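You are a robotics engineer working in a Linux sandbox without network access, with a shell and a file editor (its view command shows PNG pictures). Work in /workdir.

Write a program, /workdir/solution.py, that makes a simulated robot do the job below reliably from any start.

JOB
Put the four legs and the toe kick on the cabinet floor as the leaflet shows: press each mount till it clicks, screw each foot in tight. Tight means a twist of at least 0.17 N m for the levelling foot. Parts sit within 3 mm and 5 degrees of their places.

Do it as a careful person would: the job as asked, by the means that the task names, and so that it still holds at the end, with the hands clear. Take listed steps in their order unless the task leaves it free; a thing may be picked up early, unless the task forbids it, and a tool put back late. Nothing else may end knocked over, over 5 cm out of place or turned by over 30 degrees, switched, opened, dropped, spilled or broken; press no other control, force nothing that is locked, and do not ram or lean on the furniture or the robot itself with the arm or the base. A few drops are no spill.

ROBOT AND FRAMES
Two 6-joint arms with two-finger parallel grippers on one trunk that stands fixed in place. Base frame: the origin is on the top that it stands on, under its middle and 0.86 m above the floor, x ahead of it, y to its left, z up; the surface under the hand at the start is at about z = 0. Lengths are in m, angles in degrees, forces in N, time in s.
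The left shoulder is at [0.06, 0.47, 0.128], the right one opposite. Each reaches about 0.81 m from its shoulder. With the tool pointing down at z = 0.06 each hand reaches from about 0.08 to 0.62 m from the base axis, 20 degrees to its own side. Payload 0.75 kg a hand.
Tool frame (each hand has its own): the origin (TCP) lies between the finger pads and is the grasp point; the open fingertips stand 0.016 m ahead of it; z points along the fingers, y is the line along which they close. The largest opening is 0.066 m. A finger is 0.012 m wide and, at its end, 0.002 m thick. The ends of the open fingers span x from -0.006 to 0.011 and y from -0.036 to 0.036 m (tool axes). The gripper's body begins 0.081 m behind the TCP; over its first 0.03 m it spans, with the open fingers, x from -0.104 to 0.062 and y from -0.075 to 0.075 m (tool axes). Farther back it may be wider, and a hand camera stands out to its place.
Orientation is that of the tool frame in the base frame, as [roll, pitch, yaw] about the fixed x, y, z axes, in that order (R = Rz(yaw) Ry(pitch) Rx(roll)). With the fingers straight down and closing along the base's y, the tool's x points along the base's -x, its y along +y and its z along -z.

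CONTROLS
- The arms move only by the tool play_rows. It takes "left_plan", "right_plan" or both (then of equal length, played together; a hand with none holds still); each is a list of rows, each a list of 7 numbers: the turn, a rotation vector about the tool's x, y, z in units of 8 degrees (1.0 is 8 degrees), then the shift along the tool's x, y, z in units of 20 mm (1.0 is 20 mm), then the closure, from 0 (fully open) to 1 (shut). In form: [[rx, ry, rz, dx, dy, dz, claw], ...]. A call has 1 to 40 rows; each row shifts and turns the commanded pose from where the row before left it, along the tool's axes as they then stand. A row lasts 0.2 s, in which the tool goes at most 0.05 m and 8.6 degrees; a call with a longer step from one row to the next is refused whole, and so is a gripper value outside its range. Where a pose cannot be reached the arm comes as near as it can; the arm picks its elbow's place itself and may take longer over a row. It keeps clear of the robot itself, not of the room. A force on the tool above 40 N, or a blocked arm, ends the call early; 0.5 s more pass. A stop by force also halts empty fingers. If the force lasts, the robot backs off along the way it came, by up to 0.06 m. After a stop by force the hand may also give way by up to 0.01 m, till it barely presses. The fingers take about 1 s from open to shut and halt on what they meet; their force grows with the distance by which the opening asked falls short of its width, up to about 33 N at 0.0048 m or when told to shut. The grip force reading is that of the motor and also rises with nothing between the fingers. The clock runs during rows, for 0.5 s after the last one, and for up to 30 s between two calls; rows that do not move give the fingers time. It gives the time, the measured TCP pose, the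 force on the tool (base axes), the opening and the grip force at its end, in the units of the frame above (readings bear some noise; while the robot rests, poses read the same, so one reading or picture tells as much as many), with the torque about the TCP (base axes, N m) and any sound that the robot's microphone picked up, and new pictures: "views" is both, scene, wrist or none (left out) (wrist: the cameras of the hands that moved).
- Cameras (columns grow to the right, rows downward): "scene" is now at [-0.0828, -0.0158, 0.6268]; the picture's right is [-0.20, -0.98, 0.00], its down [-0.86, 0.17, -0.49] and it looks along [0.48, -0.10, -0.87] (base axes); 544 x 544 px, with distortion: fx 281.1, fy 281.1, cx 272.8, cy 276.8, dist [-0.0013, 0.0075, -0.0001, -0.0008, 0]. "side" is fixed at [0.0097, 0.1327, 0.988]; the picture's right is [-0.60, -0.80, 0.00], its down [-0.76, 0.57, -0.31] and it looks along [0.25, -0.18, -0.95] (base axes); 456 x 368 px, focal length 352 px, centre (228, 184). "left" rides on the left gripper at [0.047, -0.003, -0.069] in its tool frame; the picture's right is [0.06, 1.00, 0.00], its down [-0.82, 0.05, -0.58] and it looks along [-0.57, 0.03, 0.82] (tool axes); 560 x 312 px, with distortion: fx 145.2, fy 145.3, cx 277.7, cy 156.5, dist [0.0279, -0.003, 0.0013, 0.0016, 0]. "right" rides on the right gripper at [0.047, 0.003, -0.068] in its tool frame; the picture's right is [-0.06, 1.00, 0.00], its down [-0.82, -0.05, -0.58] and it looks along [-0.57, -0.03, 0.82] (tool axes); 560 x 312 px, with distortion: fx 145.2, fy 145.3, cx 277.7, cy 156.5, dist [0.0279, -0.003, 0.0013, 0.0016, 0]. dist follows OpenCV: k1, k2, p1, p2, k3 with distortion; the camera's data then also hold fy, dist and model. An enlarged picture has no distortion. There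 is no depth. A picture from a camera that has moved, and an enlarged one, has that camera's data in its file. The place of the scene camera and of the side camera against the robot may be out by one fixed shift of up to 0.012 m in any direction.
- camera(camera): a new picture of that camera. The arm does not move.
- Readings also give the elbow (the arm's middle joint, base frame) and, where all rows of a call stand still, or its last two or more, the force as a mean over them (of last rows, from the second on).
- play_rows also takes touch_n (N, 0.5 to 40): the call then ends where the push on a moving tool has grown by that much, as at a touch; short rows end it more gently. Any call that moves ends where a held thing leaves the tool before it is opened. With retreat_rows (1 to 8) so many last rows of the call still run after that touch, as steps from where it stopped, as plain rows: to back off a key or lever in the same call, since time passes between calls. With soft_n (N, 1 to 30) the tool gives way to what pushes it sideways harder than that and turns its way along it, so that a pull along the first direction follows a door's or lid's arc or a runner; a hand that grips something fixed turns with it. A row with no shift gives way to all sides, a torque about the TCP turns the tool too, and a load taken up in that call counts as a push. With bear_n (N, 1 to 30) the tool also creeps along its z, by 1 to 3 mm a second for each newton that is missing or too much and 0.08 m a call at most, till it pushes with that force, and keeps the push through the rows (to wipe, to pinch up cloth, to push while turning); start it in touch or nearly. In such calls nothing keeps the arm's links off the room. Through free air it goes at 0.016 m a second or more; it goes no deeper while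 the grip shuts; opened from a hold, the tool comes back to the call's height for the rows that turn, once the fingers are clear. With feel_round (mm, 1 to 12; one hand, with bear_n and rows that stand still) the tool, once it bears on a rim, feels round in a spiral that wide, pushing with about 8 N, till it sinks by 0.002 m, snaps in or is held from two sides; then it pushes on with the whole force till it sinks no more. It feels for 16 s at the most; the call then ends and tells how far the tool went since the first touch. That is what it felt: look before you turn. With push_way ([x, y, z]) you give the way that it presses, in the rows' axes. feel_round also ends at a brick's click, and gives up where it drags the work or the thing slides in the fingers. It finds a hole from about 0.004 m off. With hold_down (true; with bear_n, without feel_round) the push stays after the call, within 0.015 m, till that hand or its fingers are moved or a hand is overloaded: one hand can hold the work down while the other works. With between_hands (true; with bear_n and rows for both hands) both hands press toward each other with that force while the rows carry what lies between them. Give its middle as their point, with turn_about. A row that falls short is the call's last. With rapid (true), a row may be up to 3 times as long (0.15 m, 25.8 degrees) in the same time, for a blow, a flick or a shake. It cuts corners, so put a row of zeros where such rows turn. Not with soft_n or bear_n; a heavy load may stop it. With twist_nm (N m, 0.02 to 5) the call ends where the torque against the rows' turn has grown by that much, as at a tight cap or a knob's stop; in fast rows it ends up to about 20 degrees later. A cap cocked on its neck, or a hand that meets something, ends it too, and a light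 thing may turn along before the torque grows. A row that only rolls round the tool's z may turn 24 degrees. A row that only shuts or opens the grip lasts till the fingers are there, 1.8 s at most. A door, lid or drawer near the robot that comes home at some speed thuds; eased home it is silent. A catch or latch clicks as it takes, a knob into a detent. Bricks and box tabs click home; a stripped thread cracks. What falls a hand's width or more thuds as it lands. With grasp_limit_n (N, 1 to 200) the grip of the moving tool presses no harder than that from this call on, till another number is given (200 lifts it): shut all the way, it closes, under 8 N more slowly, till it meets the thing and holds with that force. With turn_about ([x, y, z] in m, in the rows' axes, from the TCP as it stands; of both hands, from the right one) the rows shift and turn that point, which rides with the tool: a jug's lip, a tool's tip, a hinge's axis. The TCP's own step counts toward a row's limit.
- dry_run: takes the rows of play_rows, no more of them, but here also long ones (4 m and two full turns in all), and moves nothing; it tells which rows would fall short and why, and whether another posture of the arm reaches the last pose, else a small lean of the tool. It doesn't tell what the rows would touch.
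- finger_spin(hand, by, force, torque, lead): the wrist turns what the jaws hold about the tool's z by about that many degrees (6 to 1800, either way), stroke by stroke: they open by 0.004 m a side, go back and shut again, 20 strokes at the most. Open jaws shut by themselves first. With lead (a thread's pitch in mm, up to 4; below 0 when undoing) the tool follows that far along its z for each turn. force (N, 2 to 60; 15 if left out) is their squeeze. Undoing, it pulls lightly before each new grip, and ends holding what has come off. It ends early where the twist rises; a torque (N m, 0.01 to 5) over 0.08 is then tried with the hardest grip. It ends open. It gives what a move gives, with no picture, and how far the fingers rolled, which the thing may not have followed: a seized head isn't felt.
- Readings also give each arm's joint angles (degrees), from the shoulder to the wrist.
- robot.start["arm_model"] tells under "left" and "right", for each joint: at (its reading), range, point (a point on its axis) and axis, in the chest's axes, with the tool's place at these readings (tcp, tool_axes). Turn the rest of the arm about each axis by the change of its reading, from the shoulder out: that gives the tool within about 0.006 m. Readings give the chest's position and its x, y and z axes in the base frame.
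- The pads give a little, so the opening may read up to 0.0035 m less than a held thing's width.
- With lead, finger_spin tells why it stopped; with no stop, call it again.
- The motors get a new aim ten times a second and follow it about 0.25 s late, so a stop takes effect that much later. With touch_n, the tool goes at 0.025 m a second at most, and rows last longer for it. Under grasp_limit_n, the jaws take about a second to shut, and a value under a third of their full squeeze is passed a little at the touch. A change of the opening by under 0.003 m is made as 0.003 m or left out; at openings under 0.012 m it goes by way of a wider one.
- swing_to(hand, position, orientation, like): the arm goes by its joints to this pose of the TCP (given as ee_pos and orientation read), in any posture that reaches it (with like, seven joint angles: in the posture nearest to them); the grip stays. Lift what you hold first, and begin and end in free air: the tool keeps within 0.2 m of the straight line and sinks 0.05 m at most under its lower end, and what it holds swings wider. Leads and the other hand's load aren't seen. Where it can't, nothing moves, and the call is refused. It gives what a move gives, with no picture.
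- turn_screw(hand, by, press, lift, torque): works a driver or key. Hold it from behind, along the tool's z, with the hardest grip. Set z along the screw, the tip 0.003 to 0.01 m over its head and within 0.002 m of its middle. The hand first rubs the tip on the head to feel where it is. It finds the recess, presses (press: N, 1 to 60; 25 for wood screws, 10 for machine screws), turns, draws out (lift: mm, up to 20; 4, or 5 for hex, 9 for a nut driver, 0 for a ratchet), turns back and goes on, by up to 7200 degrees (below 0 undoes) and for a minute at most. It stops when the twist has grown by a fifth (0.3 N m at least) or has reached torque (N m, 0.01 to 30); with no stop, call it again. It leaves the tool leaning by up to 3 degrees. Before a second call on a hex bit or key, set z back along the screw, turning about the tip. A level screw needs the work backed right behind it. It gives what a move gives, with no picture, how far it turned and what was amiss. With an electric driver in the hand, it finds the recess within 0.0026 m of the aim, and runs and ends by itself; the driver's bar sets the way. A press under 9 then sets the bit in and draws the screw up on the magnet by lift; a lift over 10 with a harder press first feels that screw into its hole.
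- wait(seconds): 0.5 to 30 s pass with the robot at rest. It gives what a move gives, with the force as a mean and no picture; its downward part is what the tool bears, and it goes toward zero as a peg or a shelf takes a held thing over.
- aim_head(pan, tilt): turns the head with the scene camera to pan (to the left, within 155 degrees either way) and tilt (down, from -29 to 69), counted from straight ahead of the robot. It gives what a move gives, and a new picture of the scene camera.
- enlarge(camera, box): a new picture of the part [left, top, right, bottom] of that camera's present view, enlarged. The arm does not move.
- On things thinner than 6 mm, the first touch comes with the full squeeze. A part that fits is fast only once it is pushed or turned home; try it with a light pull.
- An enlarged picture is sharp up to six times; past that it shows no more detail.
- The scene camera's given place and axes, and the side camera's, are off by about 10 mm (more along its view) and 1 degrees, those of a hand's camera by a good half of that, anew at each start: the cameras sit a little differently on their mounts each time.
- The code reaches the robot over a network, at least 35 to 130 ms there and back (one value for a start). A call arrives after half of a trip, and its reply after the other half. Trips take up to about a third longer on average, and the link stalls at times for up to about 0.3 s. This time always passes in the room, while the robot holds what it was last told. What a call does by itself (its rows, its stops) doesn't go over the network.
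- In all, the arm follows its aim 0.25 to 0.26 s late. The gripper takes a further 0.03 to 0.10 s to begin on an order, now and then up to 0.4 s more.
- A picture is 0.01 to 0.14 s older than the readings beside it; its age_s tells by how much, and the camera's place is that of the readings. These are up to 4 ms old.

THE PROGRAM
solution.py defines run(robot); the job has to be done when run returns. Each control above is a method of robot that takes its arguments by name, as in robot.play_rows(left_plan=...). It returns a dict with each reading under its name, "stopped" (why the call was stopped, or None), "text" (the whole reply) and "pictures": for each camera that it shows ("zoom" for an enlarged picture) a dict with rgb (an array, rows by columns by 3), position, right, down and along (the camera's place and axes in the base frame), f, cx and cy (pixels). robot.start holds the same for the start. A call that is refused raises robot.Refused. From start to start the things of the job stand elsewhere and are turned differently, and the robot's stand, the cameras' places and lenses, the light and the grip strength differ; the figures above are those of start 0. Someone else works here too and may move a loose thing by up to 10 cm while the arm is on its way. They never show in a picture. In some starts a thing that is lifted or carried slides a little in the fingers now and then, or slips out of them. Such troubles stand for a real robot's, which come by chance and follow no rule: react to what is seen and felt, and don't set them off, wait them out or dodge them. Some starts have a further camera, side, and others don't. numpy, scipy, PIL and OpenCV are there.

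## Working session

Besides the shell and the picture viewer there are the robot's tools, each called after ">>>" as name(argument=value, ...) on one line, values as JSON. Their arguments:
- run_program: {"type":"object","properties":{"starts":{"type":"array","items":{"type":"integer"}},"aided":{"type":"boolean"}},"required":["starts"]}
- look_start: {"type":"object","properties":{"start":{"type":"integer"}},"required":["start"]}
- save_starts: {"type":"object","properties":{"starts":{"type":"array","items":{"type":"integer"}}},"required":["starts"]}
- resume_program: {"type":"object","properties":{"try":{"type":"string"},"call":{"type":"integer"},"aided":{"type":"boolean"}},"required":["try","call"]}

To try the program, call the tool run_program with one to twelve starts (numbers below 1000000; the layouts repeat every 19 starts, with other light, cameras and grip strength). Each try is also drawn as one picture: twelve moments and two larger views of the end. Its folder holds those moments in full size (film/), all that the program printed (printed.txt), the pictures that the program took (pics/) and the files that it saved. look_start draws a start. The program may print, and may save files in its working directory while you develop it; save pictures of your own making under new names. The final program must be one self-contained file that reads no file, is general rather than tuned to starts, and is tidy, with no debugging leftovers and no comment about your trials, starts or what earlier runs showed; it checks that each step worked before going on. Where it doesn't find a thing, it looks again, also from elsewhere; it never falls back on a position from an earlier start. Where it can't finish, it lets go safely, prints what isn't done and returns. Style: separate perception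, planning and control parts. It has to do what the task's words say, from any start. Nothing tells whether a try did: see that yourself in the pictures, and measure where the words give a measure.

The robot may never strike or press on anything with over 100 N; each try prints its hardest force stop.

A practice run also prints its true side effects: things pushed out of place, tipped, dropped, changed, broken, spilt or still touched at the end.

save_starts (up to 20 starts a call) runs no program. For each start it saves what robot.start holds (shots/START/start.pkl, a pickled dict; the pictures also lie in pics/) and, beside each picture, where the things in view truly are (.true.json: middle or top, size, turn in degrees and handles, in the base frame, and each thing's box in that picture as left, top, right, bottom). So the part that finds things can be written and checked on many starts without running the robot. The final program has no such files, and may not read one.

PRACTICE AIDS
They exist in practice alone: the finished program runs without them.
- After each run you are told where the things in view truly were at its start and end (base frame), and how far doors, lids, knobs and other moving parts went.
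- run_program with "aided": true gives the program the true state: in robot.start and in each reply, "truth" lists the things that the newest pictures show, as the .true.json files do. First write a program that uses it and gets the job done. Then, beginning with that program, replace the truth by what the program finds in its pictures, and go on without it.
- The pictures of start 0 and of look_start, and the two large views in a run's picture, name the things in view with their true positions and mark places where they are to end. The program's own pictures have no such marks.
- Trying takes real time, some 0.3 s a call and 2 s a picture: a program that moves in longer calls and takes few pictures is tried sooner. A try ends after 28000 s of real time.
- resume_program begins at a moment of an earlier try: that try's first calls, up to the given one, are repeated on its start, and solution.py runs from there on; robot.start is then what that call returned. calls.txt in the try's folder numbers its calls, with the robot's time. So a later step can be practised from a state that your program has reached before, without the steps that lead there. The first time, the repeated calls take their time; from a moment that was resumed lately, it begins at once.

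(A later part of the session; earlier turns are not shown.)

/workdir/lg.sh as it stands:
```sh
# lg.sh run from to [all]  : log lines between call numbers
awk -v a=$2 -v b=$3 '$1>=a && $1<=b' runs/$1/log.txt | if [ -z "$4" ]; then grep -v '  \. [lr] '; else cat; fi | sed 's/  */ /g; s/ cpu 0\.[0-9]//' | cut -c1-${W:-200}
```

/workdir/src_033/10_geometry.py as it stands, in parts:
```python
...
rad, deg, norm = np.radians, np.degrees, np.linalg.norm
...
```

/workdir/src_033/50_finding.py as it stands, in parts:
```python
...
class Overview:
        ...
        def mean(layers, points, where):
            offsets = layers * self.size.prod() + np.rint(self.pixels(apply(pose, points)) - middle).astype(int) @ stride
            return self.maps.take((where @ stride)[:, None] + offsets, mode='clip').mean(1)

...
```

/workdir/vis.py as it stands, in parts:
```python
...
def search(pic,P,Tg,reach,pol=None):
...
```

View /workdir/view/a.png

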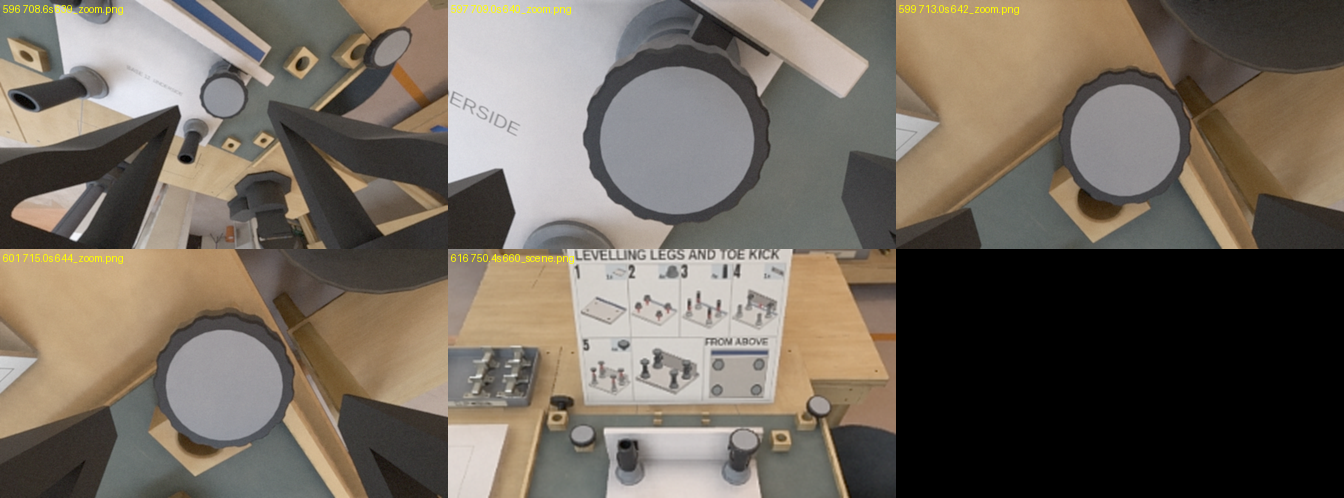

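```bash
cd /workdir && for r in 032_start16 032_start4; do n=$(grep "TROUBLE the hand met" runs/$r/log.txt | head -1 | awk '{print $1}'); W=150 sh lg.sh $r $((n-13)) $n all; done; for k in 66; do sed -n 528,553p runs/033_start$k/calls.txt | tr '\n' ';'; done; python pp.py 033_start66 514 700 4 .6
```

```text
 419 490.8 . l 23 [511.4 95.3 152.1] 29.2° q6 58 F [-6.9 4.8 -0.8] tz 0.05 gap 33.8 
 421 490.8 LOC from_head panel share 0.99/178 at [316.6 48. 31.7] tilt 0.0 d [ 0.2 0.1 -0.3] 0.0° TRUE [323. 39. 23.] tilt 0 yaw -91.0 err [-6.4 9. -0
 421 490.8 LOC at_loose toe kick share 0.82/239 at [473.2 48.1 53. ] tilt 0.6 d [ 0.7 0.1 -0.7] 0.6° TRUE [495. 37. 54.] tilt 0 yaw -91.0 err [-7.3 11
 421 490.8 plan pick Move(2.3 left [509.8 53.7 88.9]/29°/89 34 [toe kick@[473. 48. 53.]/0° toe kick@[ 13. -37. 34.]/149°])
 422 492.6 . l 4 [508.8 71.7 117.4] 29.6° q6 59 F [ 2.3 -1.5 3.7] tz 0.0 gap 33.8 
 424 492.6 LOC from_head panel share 0.99/178 at [316.6 48. 31.7] tilt 0.0 d [ 0.2 0.1 -0.3] 0.0° TRUE [323. 39. 23.] tilt 0 yaw -91.0 err [-6.4 9. -0
 424 492.6 LOC at_loose toe kick share 0.82/220 at [473. 48.1 53.1] tilt 0.7 d [-0.2 -0. 0.1] 0.7° TRUE [495. 37. 54.] tilt 0 yaw -91.0 err [-7.5 11.1
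 424 492.6 close_in left [509.6 53.7 89. ]/29°/89 
 424 492.6 approach [509.6 53.7 89. ]/29°/89 [-0.0, 0.017, 0.03] 3 0.001 
 425 494.1 . l 3 [510.5 65.8 109.3] 30.3° q6 58 F [-13.6 10.9 -1.8] tz -0.08 gap 33.8 
 426 495.3 . l 3 [510.9 59.4 101.6] 29.9° q6 58 F [-9.7 7.2 0.1] tz -0.06 gap 33.8 
 427 496.4 . l 3 [507.5 53.4 87.4] 30.1° q6 58 F [-11.6 9.6 -0.9] tz 0.05 gap 33.8 
 428 497.4 . l 2 [508.2 52.8 87. ] 30.2° q6 58 F [-13. 9.7 -0.8] tz 0.01 gap 33.8 
 429 498.4 . l 2 [510.1 51.3 88.7] 30.3° q6 58 F [-12.5 9.9 -0.9] tz 0.02 gap 33.8 
 430 499.3 . l 2 [509.1 51.6 86.6] 30.2° q6 58 F [ 9.5 -9.3 1.1] tz 0.06 gap 33.8 
 431 500.3 . l 2 [510. 53.3 85.8] 30.1° q6 59 F [11.5 -8.6 1.2] tz 0.07 gap 33.8 
 432 501.3 . l 2 [509.4 54.3 82.6] 29.9° q6 59 F [ 15.9 -11.9 0.9] tz -0.02 gap 33.8 
 432 501.3 !! TROUBLE the hand met something on its way
 432 501.3 !! TROUBLE the hand met something on its way
 432 501.3 back_off 
 432 501.3 relax 
 414 458.7 . l 24 [487.3 37.8 154.5] 18.8° q6 49 F [-12.7 11.7 -4.8] tz 0.13 gap 33.6 
 416 458.7 LOC from_head panel share 1.00/183 at [293.3 4.7 31.7] tilt 0.0 d [ 0.2 0. -0.3] 0.0° TRUE [290. 10. 23.] tilt 0 yaw -90.0 err [ 3.3 -5.3 -
 416 458.7 LOC at_loose toe kick share 0.85/252 at [450.6 5.3 52.9] tilt 0.6 d [ 0.9 0. -0.9] 0.6° TRUE [462. 10. 54.] tilt 0 yaw -90.0 err [ 3.1 -4.6
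 416 458.7 plan pick Move(2.0 left [487.2 9.3 89.6]/19°/90 34 [toe kick@[451. 5. 53.]/0° toe kick@[ 9. -37. 35.]/159°])
 417 460.6 . l 4 [486.3 22. 113.3] 19.2° q6 49 F [ 9. -6.8 3.2] tz 0.07 gap 33.6 
 419 460.6 LOC from_head panel share 1.00/183 at [293.3 4.7 31.7] tilt 0.0 d [ 0.2 0. -0.3] 0.0° TRUE [290. 10. 23.] tilt 0 yaw -90.0 err [ 3.3 -5.3 -
 419 460.6 LOC at_loose toe kick share 0.84/240 at [451. 5.3 52.4] tilt 0.8 d [ 0.4 -0. -0.4] 0.8° TRUE [462. 10. 54.] tilt 0 yaw -90.0 err [ 3.5 -4.6
 419 460.6 close_in left [487.6 9.3 89.2]/19°/90 
 419 460.6 approach [487.6 9.3 89.2]/19°/90 [-0.0, 0.012, 0.033] 3 0.001 
 420 462.0 . l 2 [487. 17.3 113.2] 20.0° q6 50 F [ 3.8 -2.1 2.3] tz 0.04 gap 33.6 
 421 463.2 . l 3 [487.4 13.5 102.7] 19.9° q6 50 F [-0.9 2. 1.6] tz -0.06 gap 33.6 
 422 464.4 . l 3 [488.7 8. 92.9] 20.3° q6 50 F [ 2.6 -0.5 3.1] tz -0.11 gap 33.6 
 423 465.3 . l 2 [486.9 9.3 91.5] 19.9° q6 50 F [0.3 0.4 1.1] tz 0.0 gap 33.6 
 424 466.3 . l 2 [485.9 8.6 88.4] 20.0° q6 50 F [-10.5 10.3 -1.1] tz -0.1 gap 33.6 
 425 467.2 . l 2 [486.8 8. 87.8] 20.0° q6 50 F [-13.1 12.5 -2.4] tz -0.06 gap 33.6 
 426 468.4 . l 2 [487.1 8.5 85.1] 20.0° q6 50 F [ 10.1 -11. 1.4] tz -0.06 gap 33.6 
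 427 469.3 . l 2 [485.3 10.2 83.7] 19.6° q6 50 F [-5.1 5.1 -3.4] tz -0.02 gap 33.6 
 427 469.3 !! TROUBLE the hand met something on its way
 427 469.3 !! TROUBLE the hand met something on its way
 427 469.3 back_off 
 427 469.3 relax 
528 667.8 s enlarge;529 669.3 s play_rows;530 670.5 s play_rows;531 671.6 s play_rows;532 672.5 s play_rows;533 673.5 s play_rows;534 674.6 s play_rows;535 675.8 s play_rows;536 677.6 s play_rows;537 677.6 s enlarge;538 677.6 s enlarge;539 681.1 s play_rows;540 681.2 s enlarge;541 681.2 s enlarge;542 682.9 s play_rows;543 684.0 s play_rows;544 685.2 s play_rows;545 686.1 s play_rows;546 687.1 s play_rows;547 688.1 s play_rows;548 689.0 s play_rows;549 690.0 s play_rows;550 691.0 s play_rows;551 692.8 s play_rows;552 698.0 s play_rows;553 699.1 s aim_head;30
```

View /workdir/view/a.png

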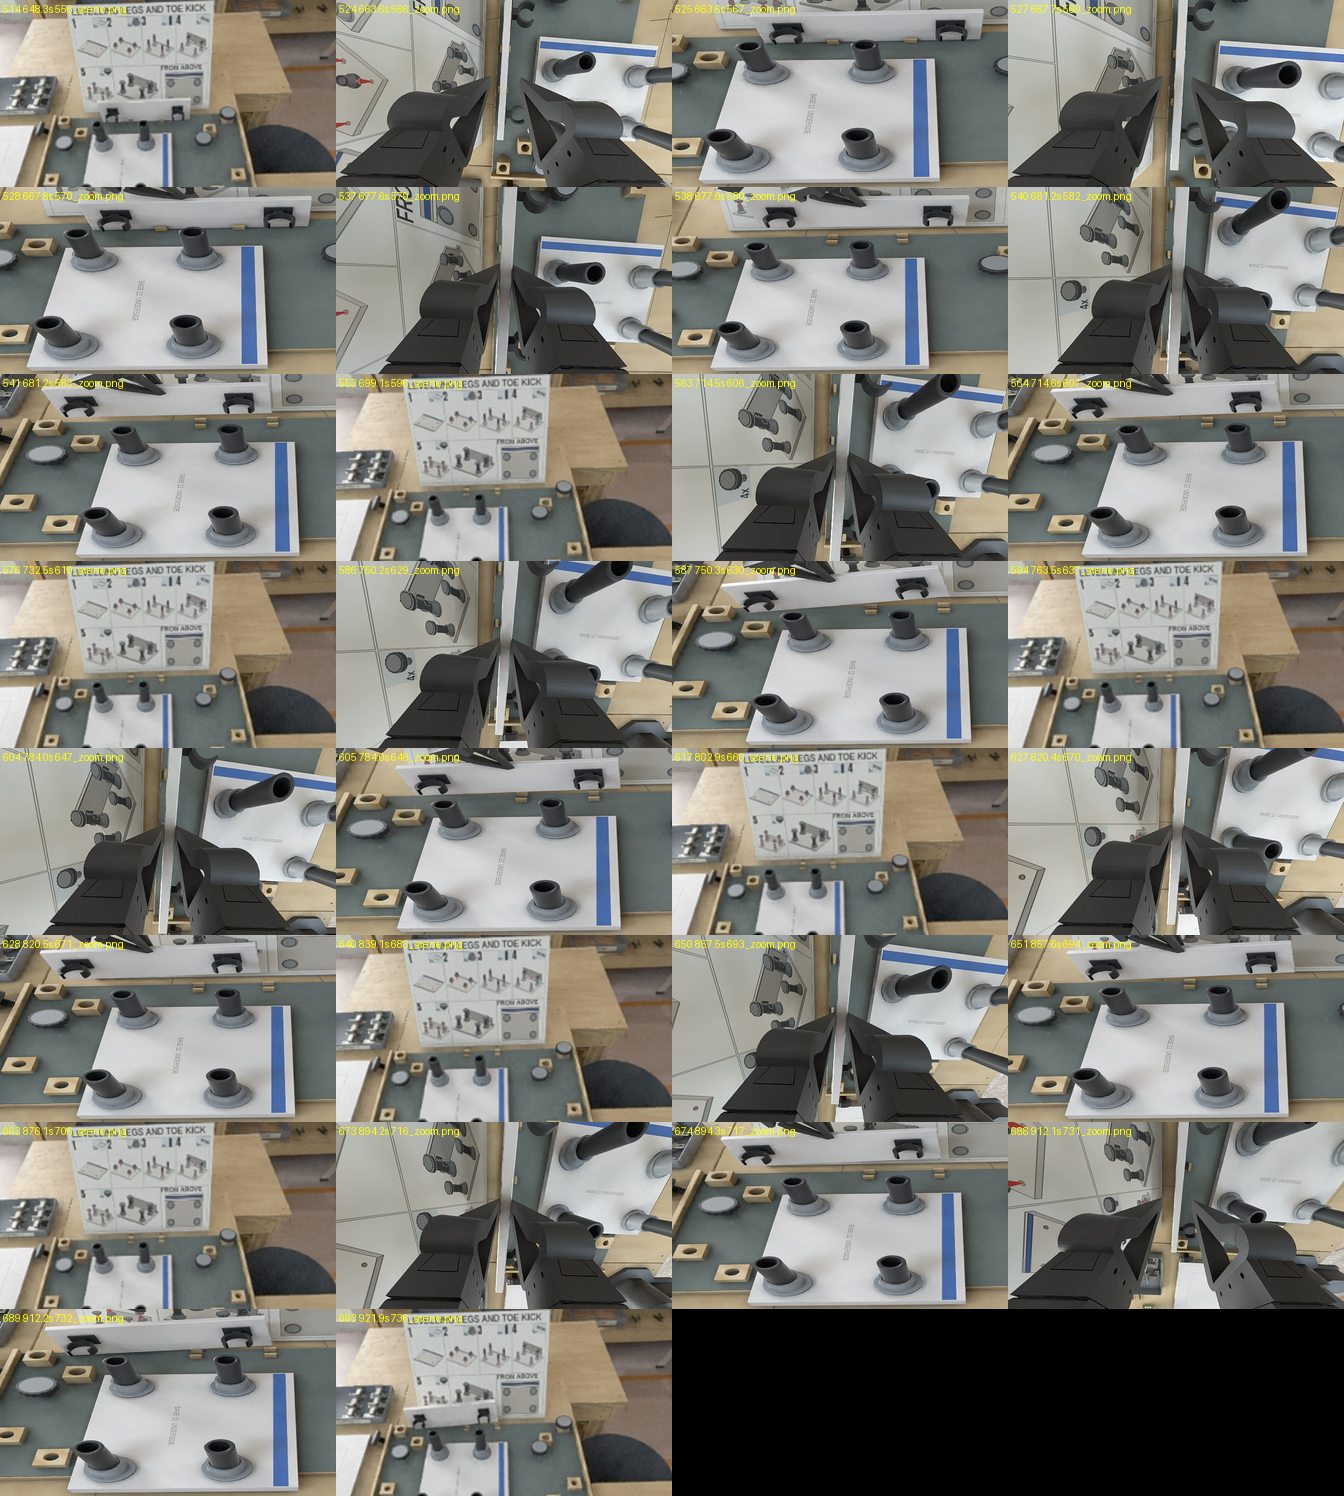

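```bash
cd /workdir && cat > t23.py <<'E'
import re,glob,sys,numpy as np
rows=[]
for f in sorted(glob.glob('runs/%s_start*/log.txt'%sys.argv[1])):
    L=open(f).read().split('\n')
    for i,l in enumerate(L):
        m=re.search(r'approach \[(.*?)\]/(\d+)°/(-?\d+) \[(.*?)\] (\d) ([\d.]+)',l)
        if not m: continue
        g=np.array(m[1].split(),float); way=np.array(m[4].split(','),float); way/=np.linalg.norm(way); P=[]
        for k in L[i+1:]:
            mm=re.search(r'\. ([lr]) \d+ \[(.*?)\]',k)
            if not mm: break
            P.append(np.array(mm[2].split(),float)); s=mm[1]
        if not P: continue
        sh=np.array([60,470 if s=='l' else -470,0]); r=np.linalg.norm((g-sh)[:2]); d=P[-1]-g; al=d@way; lat=np.linalg.norm(d-al*way)
        rows.append((r,int(m[2]),float(m[6])*1000,len(P)-int(m[5]),al,lat,f.split('/')[1],l.split()[0]))
A=np.array([r[:6] for r in rows])
for tol in (.6,1,1.5):
  for a,b in ((0,350),(350,450),(450,500),(500,550),(550,700)):
    B=A[(abs(A[:,2]-tol)<.01)&(A[:,0]>=a)&(A[:,0]<b)]
    if len(B): print(tol,a,b,len(B),'tries %.1f'%B[:,3].mean(),'along',np.percentile(B[:,4],[0,10,50,90,100]).round(1),'lat',np.percentile(B[:,5],[50,90,100]).round(1))
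print([ (r[6],r[7],int(r[0]),round(r[4],1),round(r[5],1)) for r in rows if r[5]>1.6 or abs(r[4])>2.8])
E
python t23.py '03[12]' | sed 's/np.float64//g'
```

```text
0.6 0 350 11 tries 2.4 along [-1.4 -1.4 -1.   0.   0.1] lat [0.4 0.5 0.7]
0.6 350 450 132 tries 2.7 along [-3.4 -1.6 -0.7  0.4  1.4] lat [0.4 0.9 2. ]
0.6 450 500 52 tries 3.2 along [-2.7 -1.9 -0.8  0.5  1.1] lat [0.5 0.9 1.7]
0.6 500 550 34 tries 3.6 along [-3.  -1.5 -0.2  1.3  3.8] lat [0.5 1.  1.8]
0.6 550 700 14 tries 2.8 along [-1.9 -1.2  0.5  1.3  4.8] lat [0.5 0.6 0.9]
1 0 350 87 tries 0.8 along [-1.7 -1.1 -0.2  0.7  1.4] lat [0.6 0.9 1.3]
1 350 450 141 tries 1.2 along [-2.7 -1.4 -0.3  0.8  1.9] lat [0.6 0.9 2.7]
1 450 500 59 tries 1.4 along [-2.8 -1.5 -0.4  0.5  1.6] lat [0.6 1.  1.3]
1 500 550 28 tries 1.5 along [-1.7 -0.9  0.4  1.8  3.1] lat [0.6 1.  1.8]
1 550 700 32 tries 2.7 along [-5.3 -1.8 -0.3  0.9  1.5] lat [0.8 2.1 3.7]
1.5 0 350 5 tries 0.0 along [-0.5 -0.4  0.2  0.7  0.9] lat [0.8 1.4 1.4]
1.5 350 450 8 tries 0.2 along [-1.1 -1.   0.3  0.7  0.7] lat [0.6 1.1 1.3]
1.5 450 500 1 tries 0.0 along [-1.2 -1.2 -1.2 -1.2 -1.2] lat [1.1 1.1 1.1]
1.5 500 550 1 tries 0.0 along [-0.4 -0.4 -0.4 -0.4 -0.4] lat [0.9 0.9 0.9]
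[('031_start10', '276', 522, (1.4), (1.6)), ('031_start10', '412', 627, (0.9), (2.3)), ('031_start10', '658', 522, (3.1), (0.9)), ('031_start10', '762', 538, (0.5), (1.8)), ('031_start17', '412', 575, (1.1), (1.7)), ('031_start17', '493', 543, (-3.0), (0.3)), ('031_start4', '809', 417, (0.0), (1.7)), ('031_start5', '228', 421, (0.2), (2.0)), ('031_start5', '411', 610, (1.5), (2.2)), ('031_start6', '453', 529, (3.8), (1.2)), ('032_start1', '356', 449, (-3.0), (1.1)), ('032_start15', '420', 589, (-0.3), (1.6)), ('032_start16', '149', 516, (-0.8), (1.8)), ('032_start16', '330', 454, (-0.1), (1.7)), ('032_start16', '424', 612, (-5.3), (3.7)), ('032_start16', '838', 440, (-3.4), (0.5)), ('032_start18', '435', 554, (4.8), (0.9)), ('032_start4', '419', 628, (-4.9), (3.6)), ('032_start4', '885', 418, (1.3), (2.7)), ('032_start6', '624', 427, (-3.1), (1.0)), ('032_start9', '606', 511, (3.4), (0.4))]
```

```bash
cd /workdir && sed -n 240,256p runs/033_start19/calls.txt | tr '\n' ';'; python pp.py 033_start19 231 275 4 .6; cp view/a.png view/b.png;  python pp.py 033_start19 125 160 4 .6; sed -n 132,141p runs/033_start19/calls.txt | tr '\n' ';'
```

```text
240 330.9 s play_rows;241 331.0 s enlarge;242 332.8 s play_rows;243 332.9 s enlarge;244 334.3 s play_rows;245 335.5 s play_rows;246 336.7 s play_rows;247 337.8 s play_rows;248 338.8 s play_rows;249 340.0 s play_rows;250 341.3 s play_rows;251 343.4 s play_rows;252 344.4 s play_rows;253 346.3 s play_rows;254 349.1 s play_rows;255 350.2 s aim_head;256 350.4 s enlarge;7
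9
132 185.7 s play_rows;133 192.1 s play_rows;134 192.2 s enlarge;135 195.5 s play_rows;136 195.6 s enlarge;137 197.7 s play_rows;138 199.8 s play_rows;139 207.0 s play_rows;140 208.1 s aim_head;141 208.3 s enlarge;
```

View /workdir/view/b.png

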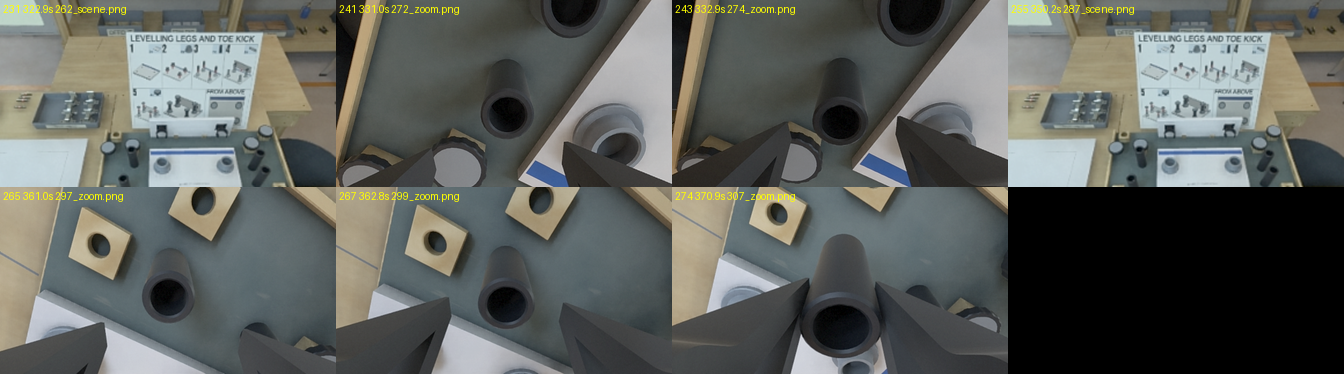

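View /workdir/view/a.png

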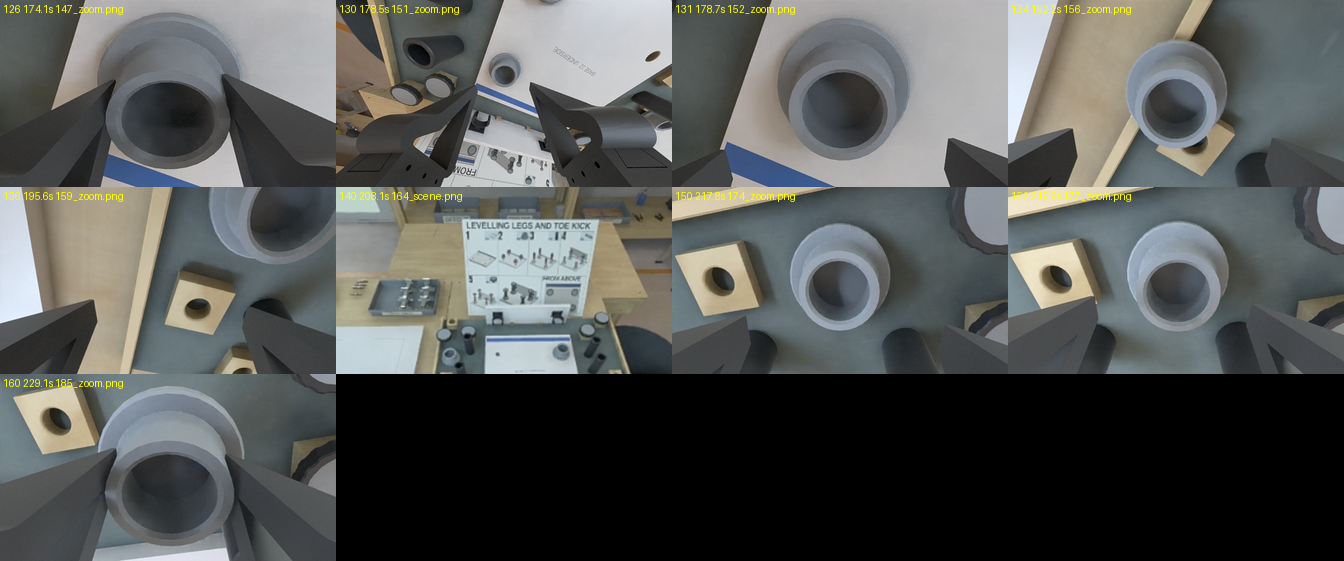

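```bash
cd /workdir && cat > t24.py <<'E'
import re,glob,sys,numpy as np
rows=[]
for f in sorted(glob.glob('runs/%s_start*/log.txt'%sys.argv[1])):
    L=open(f).read().split('\n')
    for i,l in enumerate(L):
        m=re.search(r'work_loose \w+ (.*?)@.*?/(\d+)°',l)
        if not m: continue
        pr=lambda k:re.search(r'\. ([lr]) \d+ \[(.*?)\].*F \[(.*?)\]',k)
        j=i+1+(2<=int(m[2])<13 and bool(pr(L[i+2])) and bool(pr(L[i+1])) and abs(float(pr(L[i+1])[2].split()[2])-float(pr(L[i-1])[2].split()[2]))<4 and 'wriggle' not in L[i+3])
        a,b=pr(L[j-1]) or pr(L[j-2]),pr(L[j])
        rows.append((m[1],int(m[2]),float(b[2].split()[2])-float(a[2].split()[2]),float(b[3].split()[2]),f.split('/')[1][9:],l.split()[0]))
for s in ('mount','tube','toe kick','foot'):
    A=np.array([r[2:4] for r in rows if r[0]==s]); print(s,len(A),'rise',np.percentile(A[:,0],[0,10,50,90,100]).round(1),'Fz',np.percentile(A[:,1],[0,10,50,90,100]).round(1))
print([(r[0],r[1],round(r[2],1),r[3],r[4],r[5]) for r in rows if r[2]<11 or r[3]<-9])
E
python t24.py 032; sed -n 482,509p runs/033_start37/calls.txt | tr '\n' ';'; sed -n 516,545p runs/033_start37/calls.txt | tr '\n' ';'; python pp.py 033_start37 483 570 4 .6
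```

```text
mount 33 rise [12.9 19.8 22.3 23.3 24.9] Fz [-5.9 -5.6 -5.  -3.9 -3.7]
tube 34 rise [13.9 17.6 20.4 22.8 23.6] Fz [-6.4 -5.4 -4.7 -4.  -3.7]
toe kick 9 rise [14.3 14.5 17.4 21.3 21.9] Fz [-7.3 -6.9 -5.8 -5.1 -4.2]
foot 39 rise [ 2.5  4.8 18.2 20.6 25.1] Fz [-20.9 -19.5  -5.2  -4.3  -3.6]
[('foot', 6, 6.5, -19.1, '15', '649'), ('foot', 0, 4.8, -19.4, '18', '902'), ('foot', 0, 6.7, -20.6, '18', '930'), ('foot', 1, 2.5, -19.9, '18', '958'), ('foot', 0, 4.1, -18.8, '18', '987'), ('foot', 3, 4.7, -20.0, '18', '1015'), ('foot', 5, 4.3, -20.9, '18', '1113')]
482 625.0 s aim_head;483 625.1 s enlarge;484 625.2 s enlarge;485 625.3 s enlarge;486 625.4 s enlarge;487 625.5 s enlarge;488 625.6 s enlarge;489 625.8 s enlarge;490 625.9 s enlarge;491 634.0 s play_rows;492 634.1 s enlarge;493 634.2 s enlarge;494 636.0 s play_rows;495 636.0 s enlarge;496 636.1 s enlarge;497 637.7 s play_rows;498 638.9 s play_rows;499 640.1 s play_rows;500 641.0 s play_rows;501 642.0 s play_rows;502 643.0 s play_rows;503 644.1 s play_rows;504 645.1 s play_rows;505 646.1 s play_rows;506 647.9 s play_rows;507 653.2 s play_rows;508 654.2 s aim_head;509 654.4 s enlarge;516 655.1 s enlarge;517 663.3 s play_rows;518 663.4 s enlarge;519 663.5 s enlarge;520 665.3 s play_rows;521 665.4 s enlarge;522 665.5 s enlarge;523 666.8 s play_rows;524 668.0 s play_rows;525 669.2 s play_rows;526 670.2 s play_rows;527 671.2 s play_rows;528 672.2 s play_rows;529 673.2 s play_rows;530 674.2 s play_rows;531 675.4 s play_rows;532 676.6 s play_rows;533 677.6 s play_rows;534 686.0 s play_rows;535 687.0 s play_rows;536 695.4 s play_rows;537 696.5 s play_rows;538 704.9 s play_rows;539 705.9 s play_rows;540 706.9 s play_rows;541 707.9 s play_rows;542 709.9 s play_rows;543 715.1 s play_rows;544 716.1 s aim_head;545 716.2 s enlarge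;19
```

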